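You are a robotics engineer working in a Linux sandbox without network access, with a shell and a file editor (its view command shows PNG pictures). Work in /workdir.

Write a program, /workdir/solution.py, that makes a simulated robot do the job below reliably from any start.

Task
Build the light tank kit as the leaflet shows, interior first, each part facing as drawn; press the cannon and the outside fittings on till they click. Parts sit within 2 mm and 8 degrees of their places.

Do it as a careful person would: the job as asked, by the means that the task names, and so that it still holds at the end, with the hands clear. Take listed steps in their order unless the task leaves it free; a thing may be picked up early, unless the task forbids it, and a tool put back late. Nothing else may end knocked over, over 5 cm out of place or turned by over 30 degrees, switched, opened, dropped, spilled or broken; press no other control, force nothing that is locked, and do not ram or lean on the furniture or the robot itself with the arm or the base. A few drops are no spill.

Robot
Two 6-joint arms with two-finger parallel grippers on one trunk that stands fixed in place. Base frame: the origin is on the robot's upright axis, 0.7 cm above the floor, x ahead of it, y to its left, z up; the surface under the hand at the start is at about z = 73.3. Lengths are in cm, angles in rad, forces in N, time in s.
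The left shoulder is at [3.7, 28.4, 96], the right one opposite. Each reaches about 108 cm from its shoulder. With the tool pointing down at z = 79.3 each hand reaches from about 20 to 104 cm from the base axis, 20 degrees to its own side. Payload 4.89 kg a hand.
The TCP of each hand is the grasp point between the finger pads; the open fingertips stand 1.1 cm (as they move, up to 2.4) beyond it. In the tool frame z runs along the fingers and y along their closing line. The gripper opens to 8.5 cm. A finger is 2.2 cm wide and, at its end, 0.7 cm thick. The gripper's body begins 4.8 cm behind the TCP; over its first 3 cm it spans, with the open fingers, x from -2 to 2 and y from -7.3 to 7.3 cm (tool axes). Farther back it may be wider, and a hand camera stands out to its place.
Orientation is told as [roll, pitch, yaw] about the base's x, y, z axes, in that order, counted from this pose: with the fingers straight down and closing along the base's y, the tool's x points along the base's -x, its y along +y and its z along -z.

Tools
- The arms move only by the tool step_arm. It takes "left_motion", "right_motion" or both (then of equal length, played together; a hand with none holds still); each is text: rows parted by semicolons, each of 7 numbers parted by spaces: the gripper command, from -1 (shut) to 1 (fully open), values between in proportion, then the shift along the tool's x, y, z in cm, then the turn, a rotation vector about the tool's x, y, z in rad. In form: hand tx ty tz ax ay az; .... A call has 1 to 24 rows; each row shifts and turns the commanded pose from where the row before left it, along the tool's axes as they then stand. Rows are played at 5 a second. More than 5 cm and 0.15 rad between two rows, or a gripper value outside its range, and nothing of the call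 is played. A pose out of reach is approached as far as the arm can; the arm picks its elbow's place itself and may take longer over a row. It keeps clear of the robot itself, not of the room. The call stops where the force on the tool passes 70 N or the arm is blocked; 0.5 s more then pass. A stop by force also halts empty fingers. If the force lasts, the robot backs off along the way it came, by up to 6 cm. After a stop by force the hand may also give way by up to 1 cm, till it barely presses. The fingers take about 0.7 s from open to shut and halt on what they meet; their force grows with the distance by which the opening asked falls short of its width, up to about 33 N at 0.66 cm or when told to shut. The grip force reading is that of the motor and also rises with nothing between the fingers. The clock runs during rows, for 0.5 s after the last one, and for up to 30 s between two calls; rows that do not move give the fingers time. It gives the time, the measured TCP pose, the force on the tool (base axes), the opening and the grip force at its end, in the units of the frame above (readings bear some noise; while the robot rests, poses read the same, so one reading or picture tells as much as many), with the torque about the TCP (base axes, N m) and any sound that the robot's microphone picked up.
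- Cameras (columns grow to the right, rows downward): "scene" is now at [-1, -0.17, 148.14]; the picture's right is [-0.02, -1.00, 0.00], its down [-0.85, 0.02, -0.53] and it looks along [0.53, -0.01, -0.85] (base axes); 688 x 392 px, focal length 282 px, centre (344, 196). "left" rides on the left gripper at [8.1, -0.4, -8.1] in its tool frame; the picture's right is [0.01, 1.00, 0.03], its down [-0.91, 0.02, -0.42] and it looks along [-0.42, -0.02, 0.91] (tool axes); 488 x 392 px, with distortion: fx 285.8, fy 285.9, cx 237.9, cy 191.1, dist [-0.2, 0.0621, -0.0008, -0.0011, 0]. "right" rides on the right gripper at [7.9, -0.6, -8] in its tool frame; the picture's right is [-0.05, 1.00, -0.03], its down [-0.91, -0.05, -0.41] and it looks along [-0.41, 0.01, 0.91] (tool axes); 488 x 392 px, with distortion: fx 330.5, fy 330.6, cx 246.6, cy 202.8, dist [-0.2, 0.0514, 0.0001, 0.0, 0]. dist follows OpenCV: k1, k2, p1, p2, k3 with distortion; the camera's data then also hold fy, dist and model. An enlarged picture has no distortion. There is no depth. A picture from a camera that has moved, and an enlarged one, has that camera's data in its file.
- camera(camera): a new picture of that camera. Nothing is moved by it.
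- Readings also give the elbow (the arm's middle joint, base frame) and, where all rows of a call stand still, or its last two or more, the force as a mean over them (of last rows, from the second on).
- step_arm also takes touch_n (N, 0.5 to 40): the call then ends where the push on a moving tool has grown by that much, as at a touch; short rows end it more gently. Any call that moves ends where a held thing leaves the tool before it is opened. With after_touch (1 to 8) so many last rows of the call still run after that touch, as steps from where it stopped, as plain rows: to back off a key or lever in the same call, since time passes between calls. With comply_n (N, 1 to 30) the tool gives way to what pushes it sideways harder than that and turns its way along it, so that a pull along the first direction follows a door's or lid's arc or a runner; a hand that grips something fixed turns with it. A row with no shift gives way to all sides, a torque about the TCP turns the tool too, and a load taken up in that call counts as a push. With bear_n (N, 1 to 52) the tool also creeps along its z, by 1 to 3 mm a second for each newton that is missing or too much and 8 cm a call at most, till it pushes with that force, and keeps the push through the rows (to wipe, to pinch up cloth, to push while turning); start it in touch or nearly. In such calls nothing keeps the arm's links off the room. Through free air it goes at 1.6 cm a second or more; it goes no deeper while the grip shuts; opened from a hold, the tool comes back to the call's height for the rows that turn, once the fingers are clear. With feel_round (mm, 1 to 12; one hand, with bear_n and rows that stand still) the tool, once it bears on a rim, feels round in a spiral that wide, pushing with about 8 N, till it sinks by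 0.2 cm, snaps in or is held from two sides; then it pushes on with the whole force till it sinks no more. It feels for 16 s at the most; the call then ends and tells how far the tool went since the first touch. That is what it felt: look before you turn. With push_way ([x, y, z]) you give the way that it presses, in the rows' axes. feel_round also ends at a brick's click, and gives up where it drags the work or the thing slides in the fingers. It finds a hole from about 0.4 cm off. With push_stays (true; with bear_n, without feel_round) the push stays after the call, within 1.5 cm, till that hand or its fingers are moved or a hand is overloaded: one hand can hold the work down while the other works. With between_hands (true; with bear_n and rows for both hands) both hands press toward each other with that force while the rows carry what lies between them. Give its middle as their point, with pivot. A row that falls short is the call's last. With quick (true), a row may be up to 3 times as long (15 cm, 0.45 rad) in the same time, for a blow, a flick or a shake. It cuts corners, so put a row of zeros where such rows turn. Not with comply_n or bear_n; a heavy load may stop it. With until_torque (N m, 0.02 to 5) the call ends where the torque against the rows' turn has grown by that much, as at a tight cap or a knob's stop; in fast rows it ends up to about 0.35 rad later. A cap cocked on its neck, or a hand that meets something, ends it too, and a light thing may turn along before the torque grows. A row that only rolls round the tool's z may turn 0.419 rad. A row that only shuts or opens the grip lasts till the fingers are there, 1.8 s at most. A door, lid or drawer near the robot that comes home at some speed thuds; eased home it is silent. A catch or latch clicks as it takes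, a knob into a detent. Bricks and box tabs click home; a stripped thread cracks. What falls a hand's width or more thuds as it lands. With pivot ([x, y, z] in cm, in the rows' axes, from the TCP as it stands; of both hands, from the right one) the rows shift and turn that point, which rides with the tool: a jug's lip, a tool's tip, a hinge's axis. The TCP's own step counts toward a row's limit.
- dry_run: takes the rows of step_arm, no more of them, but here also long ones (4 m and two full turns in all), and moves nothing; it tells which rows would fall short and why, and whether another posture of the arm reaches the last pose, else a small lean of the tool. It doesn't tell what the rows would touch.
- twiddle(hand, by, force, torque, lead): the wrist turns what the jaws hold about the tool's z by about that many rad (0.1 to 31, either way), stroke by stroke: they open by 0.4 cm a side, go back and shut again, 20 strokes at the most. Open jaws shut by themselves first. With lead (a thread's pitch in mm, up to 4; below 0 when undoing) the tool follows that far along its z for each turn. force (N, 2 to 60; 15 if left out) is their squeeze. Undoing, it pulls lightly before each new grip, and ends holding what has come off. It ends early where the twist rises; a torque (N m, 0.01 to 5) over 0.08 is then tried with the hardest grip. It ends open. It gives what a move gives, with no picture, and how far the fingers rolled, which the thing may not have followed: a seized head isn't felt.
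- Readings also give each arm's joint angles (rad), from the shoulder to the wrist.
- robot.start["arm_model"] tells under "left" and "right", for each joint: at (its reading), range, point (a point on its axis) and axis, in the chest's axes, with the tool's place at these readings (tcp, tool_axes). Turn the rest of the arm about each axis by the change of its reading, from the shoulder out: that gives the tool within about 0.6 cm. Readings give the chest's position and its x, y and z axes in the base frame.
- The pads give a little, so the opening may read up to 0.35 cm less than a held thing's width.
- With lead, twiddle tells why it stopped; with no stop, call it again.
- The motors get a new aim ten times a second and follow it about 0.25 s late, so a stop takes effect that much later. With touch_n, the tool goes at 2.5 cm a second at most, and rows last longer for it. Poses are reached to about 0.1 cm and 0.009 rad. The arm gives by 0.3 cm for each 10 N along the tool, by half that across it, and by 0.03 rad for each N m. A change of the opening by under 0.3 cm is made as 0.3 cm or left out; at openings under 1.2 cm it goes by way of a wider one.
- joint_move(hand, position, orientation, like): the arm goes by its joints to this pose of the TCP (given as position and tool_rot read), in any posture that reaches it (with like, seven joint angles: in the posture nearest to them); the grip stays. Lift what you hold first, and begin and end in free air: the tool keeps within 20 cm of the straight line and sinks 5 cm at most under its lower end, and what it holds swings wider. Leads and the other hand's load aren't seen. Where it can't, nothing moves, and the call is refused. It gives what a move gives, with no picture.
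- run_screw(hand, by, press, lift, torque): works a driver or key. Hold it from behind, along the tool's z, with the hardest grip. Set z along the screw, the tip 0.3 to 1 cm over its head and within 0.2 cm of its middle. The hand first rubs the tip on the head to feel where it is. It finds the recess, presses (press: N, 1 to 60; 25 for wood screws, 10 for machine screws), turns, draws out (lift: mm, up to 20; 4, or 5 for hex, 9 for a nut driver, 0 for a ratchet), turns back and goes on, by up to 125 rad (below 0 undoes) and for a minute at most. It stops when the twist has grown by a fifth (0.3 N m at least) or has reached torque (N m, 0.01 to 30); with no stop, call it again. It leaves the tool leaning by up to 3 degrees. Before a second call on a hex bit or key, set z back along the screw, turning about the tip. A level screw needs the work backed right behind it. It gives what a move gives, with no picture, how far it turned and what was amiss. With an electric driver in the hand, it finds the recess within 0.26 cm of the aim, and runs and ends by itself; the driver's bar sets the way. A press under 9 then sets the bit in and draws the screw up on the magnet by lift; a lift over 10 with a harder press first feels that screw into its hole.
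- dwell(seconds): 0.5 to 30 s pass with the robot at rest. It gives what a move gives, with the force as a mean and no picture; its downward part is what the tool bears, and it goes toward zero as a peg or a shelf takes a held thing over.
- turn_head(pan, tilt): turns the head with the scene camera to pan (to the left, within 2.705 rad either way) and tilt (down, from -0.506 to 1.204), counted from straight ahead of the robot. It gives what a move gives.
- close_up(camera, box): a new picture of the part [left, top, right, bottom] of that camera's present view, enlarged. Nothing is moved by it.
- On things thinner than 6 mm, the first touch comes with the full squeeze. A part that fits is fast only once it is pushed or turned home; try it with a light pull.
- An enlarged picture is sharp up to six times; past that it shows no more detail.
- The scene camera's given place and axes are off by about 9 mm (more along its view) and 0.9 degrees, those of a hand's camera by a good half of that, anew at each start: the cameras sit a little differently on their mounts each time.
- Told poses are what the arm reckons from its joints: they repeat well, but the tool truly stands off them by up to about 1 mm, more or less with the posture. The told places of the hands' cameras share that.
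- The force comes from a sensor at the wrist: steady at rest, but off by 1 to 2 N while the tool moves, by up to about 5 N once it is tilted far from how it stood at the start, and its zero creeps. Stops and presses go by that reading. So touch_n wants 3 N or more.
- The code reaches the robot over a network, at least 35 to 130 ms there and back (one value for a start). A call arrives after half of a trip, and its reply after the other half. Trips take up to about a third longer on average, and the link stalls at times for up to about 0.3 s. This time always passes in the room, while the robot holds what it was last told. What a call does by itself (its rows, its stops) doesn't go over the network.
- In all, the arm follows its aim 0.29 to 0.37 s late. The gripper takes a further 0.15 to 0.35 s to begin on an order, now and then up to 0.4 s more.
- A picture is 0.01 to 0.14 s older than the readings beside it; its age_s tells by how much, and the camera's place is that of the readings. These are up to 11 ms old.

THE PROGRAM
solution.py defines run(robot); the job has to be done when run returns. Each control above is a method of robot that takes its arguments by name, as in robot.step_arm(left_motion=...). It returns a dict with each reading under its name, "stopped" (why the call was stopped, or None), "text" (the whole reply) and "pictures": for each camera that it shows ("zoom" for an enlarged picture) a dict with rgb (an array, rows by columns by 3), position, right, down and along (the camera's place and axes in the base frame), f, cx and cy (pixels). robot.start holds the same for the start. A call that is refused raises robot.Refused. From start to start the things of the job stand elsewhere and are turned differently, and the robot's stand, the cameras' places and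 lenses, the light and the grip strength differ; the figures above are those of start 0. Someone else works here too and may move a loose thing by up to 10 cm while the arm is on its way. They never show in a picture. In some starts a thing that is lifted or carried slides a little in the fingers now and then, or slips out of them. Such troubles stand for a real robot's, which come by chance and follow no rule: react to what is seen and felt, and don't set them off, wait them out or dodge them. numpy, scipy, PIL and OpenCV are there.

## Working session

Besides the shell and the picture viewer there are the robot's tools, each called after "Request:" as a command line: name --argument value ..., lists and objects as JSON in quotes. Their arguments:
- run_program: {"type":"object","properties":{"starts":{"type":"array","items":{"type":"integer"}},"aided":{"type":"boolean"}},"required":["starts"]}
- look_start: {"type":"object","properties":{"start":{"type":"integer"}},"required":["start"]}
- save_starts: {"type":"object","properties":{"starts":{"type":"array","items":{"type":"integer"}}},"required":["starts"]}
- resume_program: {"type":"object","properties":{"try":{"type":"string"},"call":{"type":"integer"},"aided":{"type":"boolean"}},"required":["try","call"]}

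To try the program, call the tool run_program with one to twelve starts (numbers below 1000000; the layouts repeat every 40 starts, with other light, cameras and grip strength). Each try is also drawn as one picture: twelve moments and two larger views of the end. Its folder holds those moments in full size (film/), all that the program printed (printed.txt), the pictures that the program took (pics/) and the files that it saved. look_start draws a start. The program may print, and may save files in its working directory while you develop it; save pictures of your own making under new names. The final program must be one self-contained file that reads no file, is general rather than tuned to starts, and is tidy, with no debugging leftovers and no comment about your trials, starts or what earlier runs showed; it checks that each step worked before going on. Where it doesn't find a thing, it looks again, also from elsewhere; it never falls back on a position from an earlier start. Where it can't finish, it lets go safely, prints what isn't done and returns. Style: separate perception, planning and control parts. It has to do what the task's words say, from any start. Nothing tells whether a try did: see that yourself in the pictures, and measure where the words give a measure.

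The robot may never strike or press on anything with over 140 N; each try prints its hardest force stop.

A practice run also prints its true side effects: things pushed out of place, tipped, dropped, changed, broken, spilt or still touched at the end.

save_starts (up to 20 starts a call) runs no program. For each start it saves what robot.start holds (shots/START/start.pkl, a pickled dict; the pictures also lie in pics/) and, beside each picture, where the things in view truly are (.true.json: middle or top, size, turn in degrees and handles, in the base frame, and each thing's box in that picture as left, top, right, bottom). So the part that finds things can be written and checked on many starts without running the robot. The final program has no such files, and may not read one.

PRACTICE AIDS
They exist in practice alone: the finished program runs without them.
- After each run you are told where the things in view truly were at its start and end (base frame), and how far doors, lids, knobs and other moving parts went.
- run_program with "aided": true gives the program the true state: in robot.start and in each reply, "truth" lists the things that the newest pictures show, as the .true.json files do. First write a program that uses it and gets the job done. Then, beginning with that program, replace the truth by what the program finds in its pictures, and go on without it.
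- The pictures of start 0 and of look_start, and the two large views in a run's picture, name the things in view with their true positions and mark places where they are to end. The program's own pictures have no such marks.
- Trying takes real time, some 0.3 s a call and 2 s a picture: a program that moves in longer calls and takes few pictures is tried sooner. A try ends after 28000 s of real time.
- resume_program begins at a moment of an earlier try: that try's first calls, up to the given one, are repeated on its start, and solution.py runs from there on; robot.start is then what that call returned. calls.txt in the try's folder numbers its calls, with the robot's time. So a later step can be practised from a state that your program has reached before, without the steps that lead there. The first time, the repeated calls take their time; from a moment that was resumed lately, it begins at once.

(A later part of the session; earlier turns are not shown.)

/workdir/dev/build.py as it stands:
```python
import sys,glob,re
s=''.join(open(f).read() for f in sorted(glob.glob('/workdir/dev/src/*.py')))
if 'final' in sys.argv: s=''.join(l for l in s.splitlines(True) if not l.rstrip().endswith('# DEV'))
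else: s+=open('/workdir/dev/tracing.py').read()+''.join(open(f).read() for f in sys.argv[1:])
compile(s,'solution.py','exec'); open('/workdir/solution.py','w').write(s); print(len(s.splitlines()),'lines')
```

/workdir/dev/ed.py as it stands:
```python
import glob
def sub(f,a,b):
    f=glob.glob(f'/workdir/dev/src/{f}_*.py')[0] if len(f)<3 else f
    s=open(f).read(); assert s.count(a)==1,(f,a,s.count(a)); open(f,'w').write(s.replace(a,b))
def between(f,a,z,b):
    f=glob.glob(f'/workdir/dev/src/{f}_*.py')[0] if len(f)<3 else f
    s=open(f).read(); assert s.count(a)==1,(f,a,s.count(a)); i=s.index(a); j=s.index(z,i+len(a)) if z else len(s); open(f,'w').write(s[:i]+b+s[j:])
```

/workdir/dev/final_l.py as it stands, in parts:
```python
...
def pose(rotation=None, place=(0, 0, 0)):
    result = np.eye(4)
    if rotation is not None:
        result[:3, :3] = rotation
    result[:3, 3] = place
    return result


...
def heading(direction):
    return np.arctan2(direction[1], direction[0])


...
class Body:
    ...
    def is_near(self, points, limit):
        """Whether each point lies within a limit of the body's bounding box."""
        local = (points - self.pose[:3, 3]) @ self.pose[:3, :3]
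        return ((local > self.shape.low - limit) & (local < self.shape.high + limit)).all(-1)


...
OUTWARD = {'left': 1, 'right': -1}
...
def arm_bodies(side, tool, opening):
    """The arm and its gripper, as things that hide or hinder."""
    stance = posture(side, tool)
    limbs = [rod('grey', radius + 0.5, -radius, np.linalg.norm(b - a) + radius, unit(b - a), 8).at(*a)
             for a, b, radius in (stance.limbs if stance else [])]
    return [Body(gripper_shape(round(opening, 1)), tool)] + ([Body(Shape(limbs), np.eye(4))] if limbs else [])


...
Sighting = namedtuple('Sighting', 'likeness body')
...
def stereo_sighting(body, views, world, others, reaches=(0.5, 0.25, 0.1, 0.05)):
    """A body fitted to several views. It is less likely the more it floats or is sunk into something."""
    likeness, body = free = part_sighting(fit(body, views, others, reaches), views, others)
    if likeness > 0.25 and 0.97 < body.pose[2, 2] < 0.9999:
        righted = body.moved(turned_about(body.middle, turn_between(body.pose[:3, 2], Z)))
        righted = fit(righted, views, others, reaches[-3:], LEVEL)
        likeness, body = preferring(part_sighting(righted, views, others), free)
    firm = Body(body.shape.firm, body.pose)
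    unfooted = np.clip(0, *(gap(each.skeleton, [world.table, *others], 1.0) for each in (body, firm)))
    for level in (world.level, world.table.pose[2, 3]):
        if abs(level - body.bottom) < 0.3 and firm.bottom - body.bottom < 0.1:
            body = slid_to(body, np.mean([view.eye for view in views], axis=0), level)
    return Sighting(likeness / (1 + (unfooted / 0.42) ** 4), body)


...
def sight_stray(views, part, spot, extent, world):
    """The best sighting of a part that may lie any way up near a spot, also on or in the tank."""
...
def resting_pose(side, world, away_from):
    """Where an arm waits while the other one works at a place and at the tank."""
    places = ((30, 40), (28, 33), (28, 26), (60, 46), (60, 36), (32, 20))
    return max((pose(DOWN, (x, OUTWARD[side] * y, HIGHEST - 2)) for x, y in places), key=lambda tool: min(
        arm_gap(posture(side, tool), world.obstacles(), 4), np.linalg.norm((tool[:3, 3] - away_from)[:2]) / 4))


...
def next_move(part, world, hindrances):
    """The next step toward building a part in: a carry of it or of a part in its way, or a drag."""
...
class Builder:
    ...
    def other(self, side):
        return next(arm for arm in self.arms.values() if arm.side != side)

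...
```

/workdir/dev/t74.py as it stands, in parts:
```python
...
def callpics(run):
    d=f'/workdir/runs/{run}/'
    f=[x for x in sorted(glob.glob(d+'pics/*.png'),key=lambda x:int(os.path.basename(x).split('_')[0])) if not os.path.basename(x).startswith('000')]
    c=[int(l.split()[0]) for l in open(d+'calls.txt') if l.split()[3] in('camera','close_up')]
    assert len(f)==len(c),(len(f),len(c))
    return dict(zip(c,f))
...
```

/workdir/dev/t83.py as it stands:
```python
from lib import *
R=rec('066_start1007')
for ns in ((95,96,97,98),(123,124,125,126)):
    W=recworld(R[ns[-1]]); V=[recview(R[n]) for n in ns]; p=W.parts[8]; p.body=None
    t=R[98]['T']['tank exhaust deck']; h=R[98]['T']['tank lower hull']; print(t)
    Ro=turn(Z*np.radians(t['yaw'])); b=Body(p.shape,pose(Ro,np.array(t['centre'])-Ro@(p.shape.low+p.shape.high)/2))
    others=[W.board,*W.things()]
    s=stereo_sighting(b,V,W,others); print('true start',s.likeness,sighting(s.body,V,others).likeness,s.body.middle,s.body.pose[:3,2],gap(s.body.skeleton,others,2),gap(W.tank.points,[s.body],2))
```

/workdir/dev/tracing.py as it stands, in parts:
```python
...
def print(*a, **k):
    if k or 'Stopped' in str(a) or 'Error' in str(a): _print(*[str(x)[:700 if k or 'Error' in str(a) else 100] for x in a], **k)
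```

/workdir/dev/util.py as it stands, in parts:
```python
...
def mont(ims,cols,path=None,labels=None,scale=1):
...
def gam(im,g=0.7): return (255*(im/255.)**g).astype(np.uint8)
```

```bash
cd /workdir/dev; python - <<'E'
from ed import *
sub('g','''    """A body fitted to several views. It is less likely the more it floats or is sunk into something."""
''','''    """A body fitted to several views. It is less likely the more it floats or is sunk into something.

    One that is plainly seen over the tank may seem to float, as what bears it may be off its pegs.
    """
''')
sub('g','''    return Sighting(likeness / (1 + (unfooted / 0.42) ** 4), body)
''','''    piled = unfooted > 0 and likeness > 0.5 and len(views) > 2 and world.tank.is_near(body.middle, 5 * Z)
    return Sighting(likeness / (1 + (unfooted / (1.3 if piled else 0.42)) ** 4), body)
''')
E
cat >> t83.py <<'E'
    s=sight_stray(V,p,b.middle+[1,-2,0],11.,W); print('stray',s.likeness,s.body.middle,s.body.pose[:3,2],np.degrees(heading(s.body.pose[:3,0])))
    p.body=s.body; rest={k:resting_pose(k,W,W.tank.middle) for k in OUTWARD}; other={'left':'right','right':'left'}
    H={k:arm_bodies(other[k],rest[other[k]],8.5) for k in OUTWARD}; c=next_move(p,W,H); print(c and (c.cost,c.seats))
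E
python t83.py;  python build.py final && python lint.py; rm -rf bak/src_l; cp -r src bak/src_l; cp ../solution.py final_l.py; md5sum ../solution.py; grep -n "DEV\|truth\|open(\|STAGED" ../solution.py
```

```text
{'name': 'tank exhaust deck', 'centre': [51.3, 0.4, 82.6], 'size': [4.9, 8.7, 2.4], 'yaw': -100.0, 'tilt': 0, 'foot_top_z': [81.5, 83.8]}
true start 0.5965982152938545 0.6136527404308435 [51.285  0.413 82.737] [0.001 0.001 1.   ] 0.5345431551031803 0.5650250101881893
stray 0.5981061172009302 [51.285  0.413 82.737] [0.001 0.001 1.   ] -100.13032774980749
(np.float64(2.657553762968411), True)
{'name': 'tank exhaust deck', 'centre': [51.3, 0.4, 82.6], 'size': [4.9, 8.7, 2.4], 'yaw': -100.0, 'tilt': 0, 'foot_top_z': [81.5, 83.8]}
true start 0.7028631402349697 0.7287501079116451 [51.233  0.425 82.765] [0.002 0.003 1.   ] 0.5695029204835398 0.6171933468295654
stray 0.7106737192647271 [51.233  0.423 82.768] [0.002 0.004 1.   ] -100.10202813681654
(np.float64(2.6570393338645655), True)
2749 lines
undefined set() blank3 0 2749
517dc010b443246a56bd4f2228def66f  ../solution.py
```

Request:
run_program --starts '[285,291,297,303,309,315]'

```text
start 285: the program ran to its end; ended at 1174 s after 538 calls; force stops 0; side effects: none; picture: runs/067_start285/film.png
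truly, at the start (base frame, cm): tank lower hull middle [46.9, -10.9, 77.5], turned -100.0 degrees; model gearbox middle [56.5, 15.6, 76.6], turned 169.0 degrees; model seat middle [31.4, 3.0, 76.8], turned -79.0 degrees; shell bin middle [52.4, -49.4, 76.7], turned 136.0 degrees; model engine middle [41.8, -46.5, 76.7], turned -107.0 degrees; model radiator middle [56.1, 21.2, 76.7], turned 19.0 degrees; model fuel cell middle [35.5, -16.6, 76.6], turned 133.0 degrees; tank nose deck middle [37.1, -59.1, 75.3], turned 108.0 degrees; tank turret deck middle [43.5, -36.8, 76.1], turned 101.0 degrees; tank grille deck middle [44.8, 18.7, 75.8], turned -113.0 degrees; tank exhaust deck middle [46.3, 10.4, 76.2], turned 75.0 degrees; tank turret middle [30.0, -33.9, 76.6], turned 82.0 degrees; model cannon middle [37.3, 8.0, 75.8], turned 70.0 degrees; tank cupola middle [34.8, 20.7, 75.7], turned -157.0 degrees; model searchlight middle [48.2, -57.3, 75.1], turned -112.0 degrees; round tank hatch middle [48.1, 5.2, 75.6], turned 78.0 degrees
truly, at the end (base frame, cm): tank lower hull middle [46.9, -10.8, 77.5], turned -100.0 degrees; model gearbox middle [45.4, -19.2, 78.3], turned 80.0 degrees; model radiator middle [48.3, -3.2, 78.3], turned -100.0 degrees; tank nose deck middle [45.5, -18.7, 80.6], turned -100.0 degrees; tank turret deck middle [46.6, -12.9, 80.6], turned -100.0 degrees; tank grille deck middle [47.6, -7.3, 80.3], turned -100.0 degrees; tank exhaust deck middle [48.5, -2.0, 80.7], turned -100.0 degrees; tank turret middle [46.4, -13.9, 82.9], turned -100.0 degrees; model cannon middle [45.2, -20.6, 82.7], turned -100.0 degrees; tank cupola middle [47.6, -11.9, 84.8], turned 171.0 degrees; model searchlight middle [44.6, -13.8, 85.0], turned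 -100.0 degrees; round tank hatch middle [48.3, -19.8, 81.9], turned 31.0 degrees; model locker middle [52.3, -13.9, 80.2], turned -101.0 degrees; model fuel drum middle [54.2, -3.6, 80.7], turned -100.0 degrees; model locker middle [40.8, -11.8, 80.2], turned 80.0 degrees; model fuel drum middle [42.6, -1.5, 80.7], turned -101.0 degrees

start 291: the program ran to its end; ended at 1499 s after 681 calls; force stops 0; side effects: none; picture: runs/067_start291/film.png
truly, at the start (base frame, cm): tank lower hull middle [57.8, 1.5, 76.8], turned 71.0 degrees; model gearbox middle [61.8, 35.4, 76.0], turned -72.0 degrees; model seat middle [66.0, 39.2, 76.2], turned -102.0 degrees; shell bin middle [51.5, -22.9, 76.1], turned 119.0 degrees; model engine middle [69.2, -17.1, 76.1], turned 45.0 degrees; model radiator middle [54.3, 20.4, 76.1], turned 134.0 degrees; model fuel cell middle [61.2, 40.4, 76.0], turned 116.0 degrees; tank nose deck middle [51.1, 34.7, 75.5], turned -76.0 degrees; tank turret deck middle [60.1, -25.9, 75.5], turned -88.0 degrees; tank grille deck middle [53.9, 26.8, 75.2], turned 96.0 degrees; tank exhaust deck middle [59.8, -18.4, 75.6], turned -84.0 degrees; tank turret middle [51.4, -40.5, 75.1], turned 53.0 degrees; model cannon middle [44.9, 25.2, 75.2], turned 87.0 degrees; tank cupola middle [40.6, 40.0, 75.1], turned 171.0 degrees; model searchlight middle [73.5, -28.3, 74.9], turned 16.0 degrees; round tank hatch middle [64.5, 19.5, 74.9], turned 62.0 degrees
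truly, at the end (base frame, cm): tank lower hull middle [57.9, 1.5, 76.8], turned 71.0 degrees; model gearbox middle [60.6, 9.7, 77.7], turned 71.0 degrees; model seat middle [59.6, 6.6, 77.8], turned 72.0 degrees; model engine middle [56.5, -2.5, 77.7], turned 71.0 degrees; model radiator middle [55.3, -6.0, 77.7], turned 71.0 degrees; model fuel cell middle [54.6, -8.0, 77.7], turned 71.0 degrees; tank nose deck middle [60.6, 9.3, 80.1], turned 71.0 degrees; tank turret deck middle [58.6, 3.5, 80.1], turned 71.0 degrees; tank grille deck middle [56.7, -2.0, 79.8], turned 71.0 degrees; tank exhaust deck middle [54.9, -7.2, 80.1], turned 71.0 degrees; tank turret middle [58.9, 4.5, 82.4], turned 70.0 degrees; model cannon middle [61.3, 11.1, 82.3], turned 70.0 degrees; tank cupola middle [57.3, 2.7, 84.3], turned 161.0 degrees; model searchlight middle [60.7, 4.1, 84.7], turned 72.0 degrees; round tank hatch middle [57.9, 10.8, 81.4], turned 70.0 degrees; model locker middle [52.9, 5.5, 79.7], turned -109.0 degrees
turret deck: it has moved
searchlight: it has slipped from the fingers
cupola: it has slipped from the fingers

start 297: the program ran to its end; ended at 1182 s after 507 calls; force stops 0; side effects: none; picture: runs/067_start297/film.png
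truly, at the start (base frame, cm): tank lower hull middle [50.1, -10.6, 78.1], turned -112.0 degrees; model gearbox middle [59.0, 18.5, 77.4], turned -95.0 degrees; model seat middle [37.6, 23.3, 77.5], turned -29.0 degrees; shell bin middle [58.1, -30.8, 77.5], turned -180.0 degrees; model engine middle [44.1, -51.5, 76.6], turned -60.0 degrees; model radiator middle [59.3, 24.2, 77.4], turned 178.0 degrees; model fuel cell middle [33.9, -42.1, 77.4], turned 113.0 degrees; tank nose deck middle [47.3, -42.1, 76.9], turned 48.0 degrees; tank turret deck middle [49.5, -31.8, 76.9], turned 100.0 degrees; tank grille deck middle [51.3, 20.6, 76.6], turned 87.0 degrees; tank exhaust deck middle [50.8, 11.7, 76.9], turned 102.0 degrees; tank turret middle [38.4, -30.1, 77.3], turned 66.0 degrees; model cannon middle [41.7, 9.9, 76.6], turned -108.0 degrees; tank cupola middle [53.5, 5.3, 76.5], turned -20.0 degrees; model searchlight middle [53.8, -50.8, 75.9], turned -110.0 degrees; round tank hatch middle [66.2, 30.3, 75.5], turned 86.0 degrees
truly, at the end (base frame, cm): tank lower hull middle [50.1, -10.6, 78.1], turned -112.0 degrees; model gearbox middle [47.0, -18.2, 78.9], turned -112.0 degrees; shell bin middle [49.6, -11.7, 79.0], turned -112.0 degrees; model radiator middle [52.9, -3.7, 79.0], turned 68.0 degrees; tank nose deck middle [47.1, -17.8, 81.2], turned -112.0 degrees; tank turret deck middle [49.3, -12.5, 81.2], turned -112.0 degrees; tank grille deck middle [51.4, -7.4, 80.9], turned -112.0 degrees; tank exhaust deck middle [53.3, -2.6, 81.2], turned -112.0 degrees; tank turret middle [48.9, -13.4, 83.4], turned -112.0 degrees; model cannon middle [46.4, -19.5, 83.2], turned -112.0 degrees; tank cupola middle [50.5, -11.8, 85.2], turned -22.0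 degrees; model searchlight middle [47.3, -12.9, 85.4], turned -111.0 degrees; round tank hatch middle [49.6, -19.3, 82.4], turned 36.0 degrees; model locker middle [54.5, -14.6, 80.8], turned 68.0 degrees; model fuel drum middle [47.8, -1.0, 81.2], turned 68.0 degrees; model locker middle [44.0, -10.4, 80.8], turned -112.0 degrees

start 303: the program ran to its end; ended at 1233 s after 565 calls; force stops 0; side effects: none; picture: runs/067_start303/film.png
truly, at the start (base frame, cm): tank lower hull middle [51.1, -5.0, 76.6], turned -86.0 degrees; model gearbox middle [58.0, 24.0, 75.8], turned -119.0 degrees; model seat middle [32.8, -1.1, 76.0], turned -145.0 degrees; shell bin middle [57.8, -48.7, 75.1], turned -58.0 degrees; model engine middle [57.8, -31.9, 75.9], turned 100.0 degrees; model radiator middle [58.4, 29.8, 75.9], turned -135.0 degrees; model fuel cell middle [33.6, -14.1, 75.8], turned -120.0 degrees; tank nose deck middle [47.9, -49.5, 74.5], turned 167.0 degrees; tank turret deck middle [49.1, -24.6, 75.4], turned 166.0 degrees; tank grille deck middle [50.2, 27.6, 75.1], turned -84.0 degrees; tank exhaust deck middle [32.7, -40.9, 75.4], turned 47.0 degrees; tank turret middle [50.2, 19.3, 75.8], turned 172.0 degrees; model cannon middle [40.9, 18.8, 75.1], turned 83.0 degrees; tank cupola middle [35.3, 8.0, 75.0], turned 86.0 degrees; model searchlight middle [50.8, 10.6, 74.9], turned 177.0 degrees; round tank hatch middle [53.2, -36.0, 74.8], turned -89.0 degrees
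truly, at the end (base frame, cm): tank lower hull middle [51.2, -5.0, 76.6], turned -86.0 degrees; model gearbox middle [51.7, -13.0, 77.4], turned 94.0 degrees; model radiator middle [50.7, 2.3, 77.4], turned 94.0 degrees; tank nose deck middle [51.7, -12.6, 79.6], turned -86.0 degrees; tank turret deck middle [51.4, -7.0, 79.6], turned -86.0 degrees; tank grille deck middle [51.0, -1.6, 79.3], turned -86.0 degrees; tank exhaust deck middle [50.7, 3.5, 79.6], turned -86.0 degrees; tank turret middle [51.4, -8.0, 81.7], turned -86.0 degrees; model cannon middle [51.8, -14.4, 81.6], turned -87.0 degrees; tank cupola middle [52.2, -5.8, 83.5], turned 48.0 degrees; model searchlight middle [49.8, -8.2, 83.7], turned -87.0 degrees; round tank hatch middle [54.5, -12.9, 80.8], turned -66.0 degrees; model locker middle [56.9, -6.6, 79.2], turned -86.0 degrees; model fuel drum middle [56.2, 3.3, 79.6], turned 93.0 degrees; model locker middle [45.8, -7.3, 79.2], turned -86.0 degrees; model fuel drum middle [45.1, 2.6, 79.6], turned -86.0 degrees

start 309: the program ran to its end; ended at 1136 s after 538 calls; force stops 0; side effects: none; picture: runs/067_start309/film.png
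truly, at the start (base frame, cm): tank lower hull middle [48.3, -9.4, 77.9], turned -79.0 degrees; model gearbox middle [56.6, 21.9, 77.0], turned 92.0 degrees; model seat middle [33.2, 14.8, 77.2], turned -140.0 degrees; shell bin middle [42.1, -55.4, 76.3], turned 117.0 degrees; model engine middle [56.4, -38.9, 77.1], turned 151.0 degrees; model radiator middle [56.6, 28.2, 77.1], turned -167.0 degrees; model fuel cell middle [36.7, -3.9, 77.0], turned -148.0 degrees; tank nose deck middle [37.0, -24.9, 76.5], turned 164.0 degrees; tank turret deck middle [39.7, -43.2, 76.5], turned 131.0 degrees; tank grille deck middle [47.9, 24.5, 76.2], turned 83.0 degrees; tank exhaust deck middle [47.9, 15.4, 76.6], turned -85.0 degrees; tank turret middle [45.2, -30.2, 77.0], turned -81.0 degrees; model cannon middle [37.3, 14.0, 76.2], turned 102.0 degrees; tank cupola middle [39.7, 23.1, 76.1], turned 96.0 degrees; model searchlight middle [51.8, -49.2, 75.1], turned -51.0 degrees; round tank hatch middle [55.7, 7.2, 76.0], turned 1.0 degrees
truly, at the end (base frame, cm): tank lower hull middle [48.2, -9.4, 77.9], turned -79.0 degrees; model gearbox middle [49.9, -17.8, 78.7], turned 101.0 degrees; model radiator middle [46.7, -1.9, 78.7], turned 102.0 degrees; tank nose deck middle [49.8, -17.5, 81.0], turned -79.0 degrees; tank turret deck middle [48.6, -11.6, 81.0], turned -79.0 degrees; tank grille deck middle [47.5, -5.9, 80.7], turned -79.0 degrees; tank exhaust deck middle [46.4, -0.6, 81.1], turned -79.0 degrees; tank turret middle [48.9, -12.6, 83.3], turned -79.0 degrees; model cannon middle [50.1, -19.4, 83.2], turned -80.0 degrees; tank cupola middle [49.4, -10.3, 85.2], turned 11.0 degrees; model searchlight middle [47.2, -13.2, 85.5], turned -80.0 degrees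; round tank hatch middle [52.8, -17.4, 82.3], turned 0.0 degrees; model locker middle [54.4, -10.4, 80.6], turned 101.0 degrees; model fuel drum middle [40.7, -2.3, 81.1], turned 101.0 degrees; model locker middle [42.8, -12.7, 80.6], turned 101.0 degrees; model fuel drum middle [52.3, 0.0, 81.1], turned 101.0 degrees

start 315: the program ran to its end; ended at 1478 s after 647 calls; force stops 0; side effects: none; picture: runs/067_start315/film.png
truly, at the start (base frame, cm): tank lower hull middle [81.2, 4.2, 78.2], turned -88.0 degrees; model gearbox middle [86.8, 29.9, 77.4], turned -51.0 degrees; model seat middle [65.3, 39.3, 77.6], turned -152.0 degrees; shell bin middle [92.2, -18.6, 77.5], turned 153.0 degrees; model engine middle [83.8, -19.5, 77.5], turned 120.0 degrees; model radiator middle [69.0, 4.2, 77.5], turned -99.0 degrees; model fuel cell middle [85.9, 37.4, 77.4], turned 10.0 degrees; tank nose deck middle [78.6, -27.0, 77.0], turned -82.0 degrees; tank turret deck middle [65.8, -34.4, 76.6], turned 12.0 degrees; tank grille deck middle [79.5, 26.0, 76.7], turned 104.0 degrees; tank exhaust deck middle [78.2, 34.1, 77.0], turned 87.0 degrees; tank turret middle [73.2, -17.9, 77.4], turned -179.0 degrees; model cannon middle [70.6, 21.9, 76.7], turned 87.0 degrees; tank cupola middle [64.3, 34.2, 76.6], turned 10.0 degrees; model searchlight middle [73.4, -35.8, 76.0], turned -69.0 degrees; round tank hatch middle [91.0, 29.0, 76.4], turned 121.0 degrees
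truly, at the end (base frame, cm): tank lower hull middle [81.1, 4.0, 78.2], turned -88.0 degrees; model gearbox middle [81.4, -4.0, 79.0], turned -88.0 degrees; model seat middle [81.3, -1.0, 79.1], turned -88.0 degrees; shell bin middle [81.2, 2.8, 79.1], turned -89.0 degrees; model engine middle [81.0, 7.7, 79.0], turned -88.0 degrees; model radiator middle [80.9, 11.2, 79.0], turned -87.0 degrees; model fuel cell middle [80.9, 13.1, 79.0], turned -88.0 degrees; tank nose deck middle [81.4, -3.7, 81.1], turned -88.0 degrees; tank turret deck middle [81.2, 2.0, 81.1], turned -88.0 degrees; tank grille deck middle [81.0, 7.3, 80.9], turned -88.0 degrees; tank exhaust deck middle [80.9, 12.4, 81.2], turned -88.0 degrees; tank turret middle [81.3, 1.0, 83.3], turned -88.0 degrees; model cannon middle [81.4, -5.4, 83.2], turned -88.0 degrees; tank cupola middle [82.0, 3.0, 85.1], turned 2.0 degrees; model searchlight middle [79.6, 0.7, 85.3], turned -88.0 degrees; round tank hatch middle [84.1, -4.1, 82.3], turned 77.0 degrees
nose deck: it has slipped from the fingers
```

```bash
cd /workdir; md5sum solution.py dev/final_l.py; ls runs | tail -8; for r in 067_start291 067_start297 067_start315; do echo $r; grep -n "close_up\|camera" runs/$r/calls.txt | tail -6; done
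```

```text
517dc010b443246a56bd4f2228def66f  solution.py
517dc010b443246a56bd4f2228def66f  dev/final_l.py
066_start1007
066_start1012
067_start285
067_start291
067_start297
067_start303
067_start309
067_start315
067_start291
663:663 1458.3 s close_up
667:667 1467.7 s close_up
669:669 1472.4 s close_up
675:675 1482.9 s close_up
678:678 1492.1 s close_up
680:680 1494.4 s close_up
067_start297
488:488 1139.0 s close_up
492:492 1148.7 s close_up
494:494 1153.3 s close_up
500:500 1164.9 s close_up
503:503 1173.7 s close_up
505:505 1176.1 s close_up
067_start315
617:617 1421.2 s close_up
621:621 1432.2 s close_up
623:623 1436.7 s close_up
639:639 1457.7 s close_up
643:643 1469.4 s close_up
645:645 1471.6 s close_up
```

Request:
run_program --starts '[326,332,338,344]'

```text
start 326: the program ran to its end; ended at 1222 s after 559 calls; force stops 0; side effects: none; picture: runs/068_start326/film.png
truly, at the start (base frame, cm): tank lower hull middle [43.9, -2.2, 77.9], turned -86.0 degrees; model gearbox middle [52.2, 29.4, 77.1], turned -111.0 degrees; model seat middle [31.2, -10.5, 77.2], turned -60.0 degrees; shell bin middle [39.9, -28.3, 77.2], turned 47.0 degrees; model engine middle [49.4, -27.3, 77.1], turned -78.0 degrees; model radiator middle [33.2, -30.6, 77.1], turned 58.0 degrees; model fuel cell middle [52.1, 34.1, 77.1], turned -113.0 degrees; tank nose deck middle [48.6, -49.0, 75.7], turned 7.0 degrees; tank turret deck middle [60.3, -47.0, 75.7], turned -107.0 degrees; tank grille deck middle [40.0, 31.2, 76.3], turned 95.0 degrees; tank exhaust deck middle [41.6, 20.9, 76.7], turned -67.0 degrees; tank turret middle [39.4, -50.0, 76.1], turned -177.0 degrees; model cannon middle [31.2, 17.1, 76.3], turned 117.0 degrees; tank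 cupola middle [26.8, 31.4, 76.2], turned 38.0 degrees; model searchlight middle [42.4, 36.3, 76.1], turned -69.0 degrees; round tank hatch middle [33.2, -21.3, 76.1], turned -3.0 degrees
truly, at the end (base frame, cm): tank lower hull middle [43.7, -2.2, 77.9], turned -85.0 degrees; model gearbox middle [44.4, -10.4, 78.6], turned 95.0 degrees; model fuel cell middle [43.0, 7.1, 78.6], turned 94.0 degrees; tank nose deck middle [44.3, -10.0, 80.9], turned -85.0 degrees; tank turret deck middle [43.9, -4.3, 80.9], turned -85.0 degrees; tank grille deck middle [43.4, 1.2, 80.6], turned -85.0 degrees; tank exhaust deck middle [43.0, 6.4, 81.0], turned -86.0 degrees; tank turret middle [43.9, -5.3, 83.1], turned -86.0 degrees; model cannon middle [44.4, -11.9, 82.9], turned -86.0 degrees; tank cupola middle [44.6, -3.2, 84.9], turned 50.0 degrees; model searchlight middle [42.3, -5.7, 85.1], turned -86.0 degrees; round tank hatch middle [47.2, -10.2, 82.1], turned 1.0 degrees; model locker middle [38.3, -4.7, 80.5], turned 95.0 degrees; model fuel drum middle [37.4, 5.4, 80.9], turned -86.0 degrees; model locker middle [49.5, -3.8, 80.5], turned 95.0 degrees; model fuel drum middle [48.7, 6.3, 80.9], turned -86.0 degrees

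start 332: the program ran to its end; ended at 1172 s after 541 calls; force stops 0; side effects: none; picture: runs/068_start332/film.png
truly, at the start (base frame, cm): tank lower hull middle [55.3, -4.1, 77.8], turned 78.0 degrees; model gearbox middle [63.0, 21.8, 77.0], turned 89.0 degrees; model seat middle [37.5, 13.5, 77.2], turned 89.0 degrees; shell bin middle [53.5, -39.1, 77.1], turned 22.0 degrees; model engine middle [60.4, -27.1, 77.1], turned 41.0 degrees; model radiator middle [63.5, 27.8, 77.1], turned -69.0 degrees; model fuel cell middle [37.0, -13.6, 77.0], turned -38.0 degrees; tank nose deck middle [50.5, -50.5, 75.7], turned 89.0 degrees; tank turret deck middle [55.0, 23.4, 76.5], turned -105.0 degrees; tank grille deck middle [54.7, 14.2, 76.2], turned 96.0 degrees; tank exhaust deck middle [45.4, -30.5, 76.6], turned -81.0 degrees; tank turret middle [37.1, -24.1, 77.0], turned -90.0 degrees; model cannon middle [44.1, 16.5, 76.2], turned -84.0 degrees; tank cupola middle [40.8, 32.6, 76.1], turned 174.0 degrees; model searchlight middle [40.4, -45.3, 75.5], turned -91.0 degrees; round tank hatch middle [64.9, 14.9, 76.0], turned 57.0 degrees
truly, at the end (base frame, cm): tank lower hull middle [52.5, -11.9, 77.8], turned 77.0 degrees; model gearbox middle [54.3, -3.6, 78.6], turned 77.0 degrees; model radiator middle [50.8, -19.3, 78.7], turned -103.0 degrees; tank nose deck middle [54.2, -4.0, 81.0], turned 77.0 degrees; tank turret deck middle [52.9, -9.8, 81.0], turned 77.0 degrees; tank grille deck middle [51.7, -15.3, 80.7], turned 77.0 degrees; tank exhaust deck middle [50.6, -20.6, 81.0], turned 77.0 degrees; tank turret middle [53.1, -8.8, 83.2], turned 77.0 degrees; model cannon middle [54.6, -2.2, 83.1], turned 78.0 degrees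; tank cupola middle [51.8, -10.7, 85.1], turned 167.0 degrees; model searchlight middle [54.8, -9.0, 85.4], turned 78.0 degrees; round tank hatch middle [51.5, -2.9, 82.2], turned 42.0 degrees; model locker middle [47.3, -8.5, 80.6], turned -103.0 degrees; model fuel drum middle [45.0, -18.8, 81.0], turned 78.0 degrees; model locker middle [58.7, -11.1, 80.6], turned 78.0 degrees; model fuel drum middle [56.4, -21.3, 81.0], turned -103.0 degrees
hull: its views do not agree

start 338: the program ran to its end; ended at 1094 s after 501 calls; force stops 0; side effects: none; picture: runs/068_start338/film.png
truly, at the start (base frame, cm): tank lower hull middle [51.2, -0.2, 77.6], turned -93.0 degrees; model gearbox middle [59.4, 28.1, 76.9], turned 129.0 degrees; model seat middle [67.2, 23.2, 76.1], turned 3.0 degrees; shell bin middle [58.3, -31.8, 76.9], turned -21.0 degrees; model engine middle [59.1, -23.7, 76.9], turned 43.0 degrees; model radiator middle [39.6, -10.2, 76.9], turned -66.0 degrees; model fuel cell middle [59.6, 33.6, 76.9], turned 19.0 degrees; tank nose deck middle [42.9, -41.8, 76.1], turned 175.0 degrees; tank turret deck middle [49.3, -23.1, 76.4], turned 168.0 degrees; tank grille deck middle [50.8, 32.0, 76.1], turned 94.0 degrees; tank exhaust deck middle [50.9, 21.9, 76.5], turned -91.0 degrees; tank turret middle [35.9, -25.2, 76.8], turned 146.0 degrees; model cannon middle [42.2, 23.3, 76.1], turned 83.0 degrees; tank cupola middle [36.7, 21.6, 76.0], turned -120.0 degrees; model searchlight middle [32.0, -42.0, 75.4], turned -7.0 degrees; round tank hatch middle [61.3, 15.7, 75.9], turned -31.0 degrees
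truly, at the end (base frame, cm): tank lower hull middle [51.2, -0.1, 77.6], turned -92.0 degrees; model gearbox middle [50.8, -7.9, 78.3], turned 88.0 degrees; model seat middle [51.0, -4.9, 78.5], turned -93.0 degrees; model fuel cell middle [51.6, 8.8, 78.3], turned -92.0 degrees; tank nose deck middle [50.8, -7.6, 80.5], turned -93.0 degrees; tank turret deck middle [51.1, -2.0, 80.5], turned -92.0 degrees; tank grille deck middle [51.3, 3.1, 80.2], turned -93.0 degrees; tank exhaust deck middle [51.5, 8.1, 80.6], turned -92.0 degrees; tank turret middle [51.0, -3.1, 82.6], turned -92.0 degrees; model cannon middle [50.8, -9.3, 82.5], turned -92.0 degrees; tank cupola middle [51.9, -1.1, 84.3], turned -92.0 degrees; model searchlight middle [49.4, -3.2, 84.6], turned -92.0 degrees; round tank hatch middle [53.5, -8.2, 81.7], turned -47.0 degrees; model locker middle [56.5, -2.3, 80.1], turned 88.0 degrees; model fuel drum middle [56.9, 7.4, 80.5], turned 87.0 degrees; model locker middle [45.7, -1.8, 80.1], turned -93.0 degrees

start 344: the program ran to its end; ended at 1126 s after 525 calls; force stops 0; side effects: none; picture: runs/068_start344/film.png
truly, at the start (base frame, cm): tank lower hull middle [52.2, 5.0, 77.5], turned -75.0 degrees; model gearbox middle [55.5, 35.3, 76.6], turned -87.0 degrees; model seat middle [63.4, 37.4, 75.2], turned 37.0 degrees; shell bin middle [63.0, -22.5, 76.7], turned 63.0 degrees; model engine middle [65.8, -29.4, 76.7], turned -138.0 degrees; model radiator middle [53.8, 42.7, 76.7], turned -75.0 degrees; model fuel cell middle [39.0, -29.0, 76.6], turned -10.0 degrees; tank nose deck middle [44.0, 39.3, 76.1], turned 65.0 degrees; tank turret deck middle [55.9, -14.8, 76.1], turned -59.0 degrees;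 tank grille deck middle [47.5, 28.4, 75.8], turned 100.0 degrees; tank exhaust deck middle [52.7, -28.4, 76.2], turned 68.0 degrees; tank turret middle [36.2, -17.0, 76.6], turned -102.0 degrees; model cannon middle [36.8, 26.1, 75.8], turned 123.0 degrees; tank cupola middle [31.5, 24.3, 75.7], turned 67.0 degrees; model searchlight middle [58.6, -39.5, 75.1], turned 132.0 degrees; round tank hatch middle [59.8, 39.1, 75.5], turned 57.0 degrees
truly, at the end (base frame, cm): tank lower hull middle [52.2, 5.1, 77.5], turned -76.0 degrees; model gearbox middle [54.3, -3.5, 78.3], turned 104.0 degrees; model seat middle [53.5, -0.2, 78.5], turned -76.0 degrees; shell bin middle [52.5, 3.9, 78.4], turned 104.0 degrees; model radiator middle [50.2, 12.8, 78.4], turned 104.0 degrees; tank nose deck middle [54.2, -3.0, 80.7], turned -76.0 degrees; tank turret deck middle [52.7, 3.0, 80.7], turned -76.0 degrees; tank grille deck middle [51.3, 8.6, 80.4], turned -76.0 degrees; tank exhaust deck middle [49.9, 14.1, 80.8], turned -76.0 degrees; tank turret middle [53.0, 1.9, 83.1], turned -77.0 degrees; model cannon middle [54.5, -5.0, 82.9], turned -78.0 degrees; tank cupola middle [53.4, 4.3, 85.0], turned 104.0 degrees; model searchlight middle [51.3, 1.3, 85.3], turned -76.0 degrees; round tank hatch middle [57.2, -2.8, 82.0], turned 40.0 degrees; model locker middle [46.8, 1.5, 80.3], turned 104.0 degrees; model fuel drum middle [44.1, 12.1, 80.8], turned 104.0 degrees
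```

```bash
cd /workdir; for r in runs/068_*; do echo "== $r"; cat $r/printed.txt | tail -15; grep "close_up\|camera" $r/calls.txt | tail -6 | tr '\n' ';'; echo; ls $r/film | tr '\n' ' '; echo; done; cat dev/t74.py
```

```text
== runs/068_start326
541 1182.8 s close_up;545 1192.2 s close_up;547 1196.7 s close_up;553 1207.0 s close_up;556 1215.3 s close_up;558 1217.5 s close_up;
00_0s.png 01_36s.png 02_81s.png 03_123s.png 04_197s.png 05_274s.png 06_437s.png 07_601s.png 08_785s.png 09_925s.png 10_1082s.png 11_1222s.png 
== runs/068_start332
hull: its views do not agree
524 1137.5 s close_up;528 1146.8 s close_up;530 1151.4 s close_up;536 1162.0 s close_up;538 1165.1 s close_up;540 1167.3 s close_up;
00_0s.png 01_37s.png 02_81s.png 03_121s.png 04_172s.png 05_257s.png 06_402s.png 07_565s.png 08_738s.png 09_866s.png 10_1018s.png 11_1172s.png 
== runs/068_start338
479 1048.2 s close_up;483 1058.2 s close_up;485 1062.8 s close_up;495 1078.0 s close_up;498 1086.7 s close_up;500 1089.0 s close_up;
00_0s.png 01_34s.png 02_77s.png 03_116s.png 04_186s.png 05_262s.png 06_329s.png 07_457s.png 08_649s.png 09_804s.png 10_941s.png 11_1094s.png 
== runs/068_start344
507 1090.9 s close_up;511 1100.0 s close_up;513 1104.7 s close_up;519 1115.1 s close_up;522 1119.7 s close_up;524 1121.9 s close_up;
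00_0s.png 01_37s.png 02_81s.png 03_109s.png 04_178s.png 05_254s.png 06_365s.png 07_505s.png 08_705s.png 09_829s.png 10_977s.png 11_1126s.png 
from util import *
import sys
def callpics(run):
    d=f'/workdir/runs/{run}/'
    f=[x for x in sorted(glob.glob(d+'pics/*.png'),key=lambda x:int(os.path.basename(x).split('_')[0])) if not os.path.basename(x).startswith('000')]
    c=[int(l.split()[0]) for l in open(d+'calls.txt') if l.split()[3] in('camera','close_up')]
    assert len(f)==len(c),(len(f),len(c))
    return dict(zip(c,f))
if __name__=='__main__':
    P=callpics(sys.argv[1]); ns=[int(x) for x in sys.argv[2:]]
    mont([gam(np.array(Image.open(P[n]).convert('RGB'))) for n in ns],3,'v/b.png',ns,0.85)
```

View /workdir/runs/068_start332/film.png

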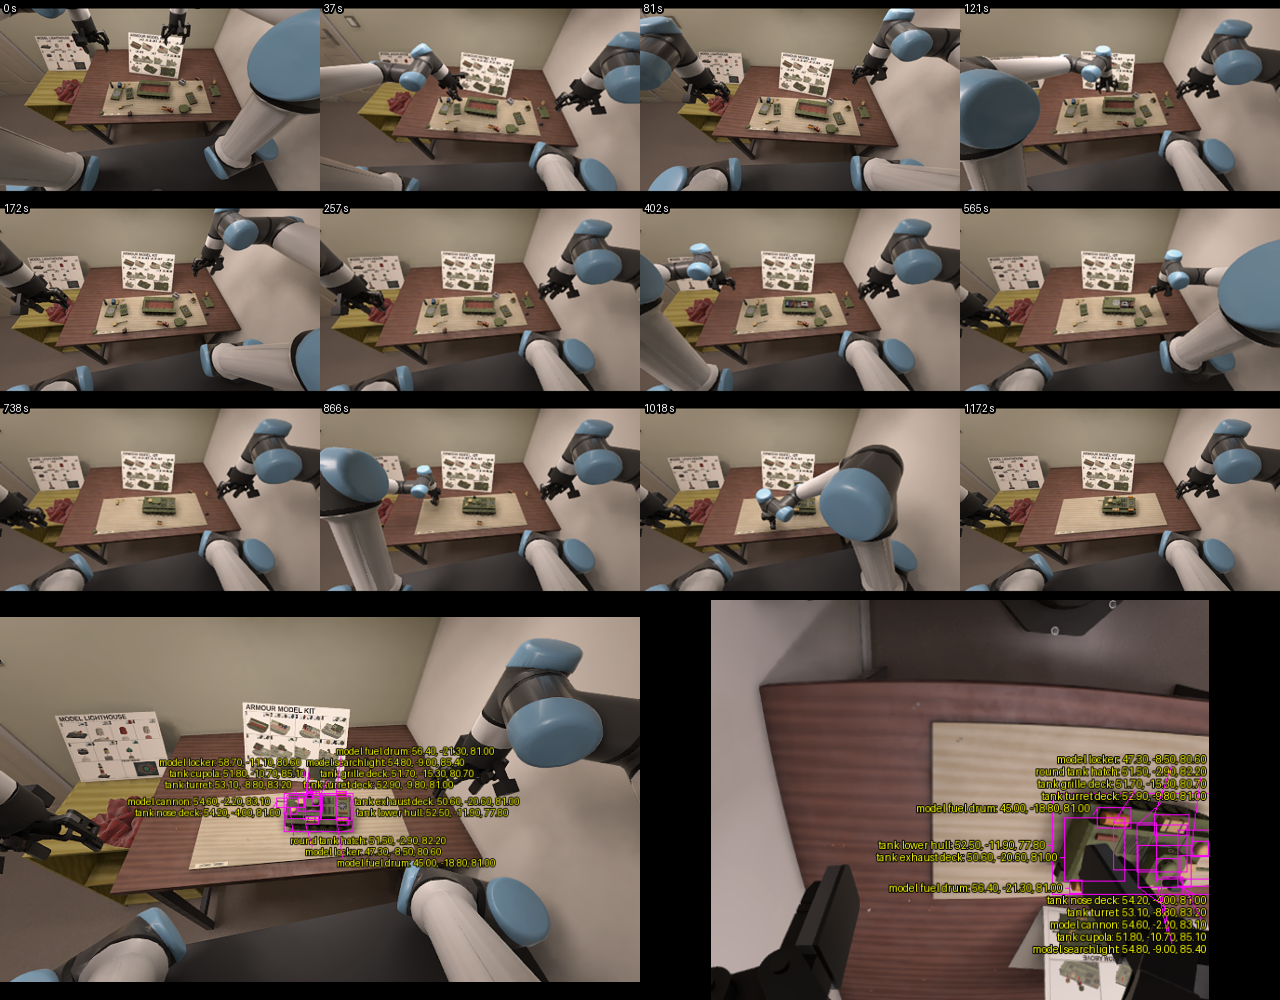

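```bash
cd /workdir/dev; cat > t90.py <<'EOF'
from t74 import *
runs=sys.argv[2:]
ims=[];labs=[]
for r in runs:
    P=callpics(r); ks=sorted(P)[-3:]
    for k in ks:
        ims.append(gam(np.array(Image.open(P[k]).convert('RGB')))); labs.append(f'{r[-3:]}:{k}')
mont(ims,3,sys.argv[1],labs,0.85)
EOF
python t90.py v/fa.png 067_start291 067_start297 067_start315 068_start338; python t90.py v/fb.png 068_start344 068_start326 068_start332;  python t90.py v/fc.png 067_start285 067_start303 067_start309
```

```text
(no output)
```

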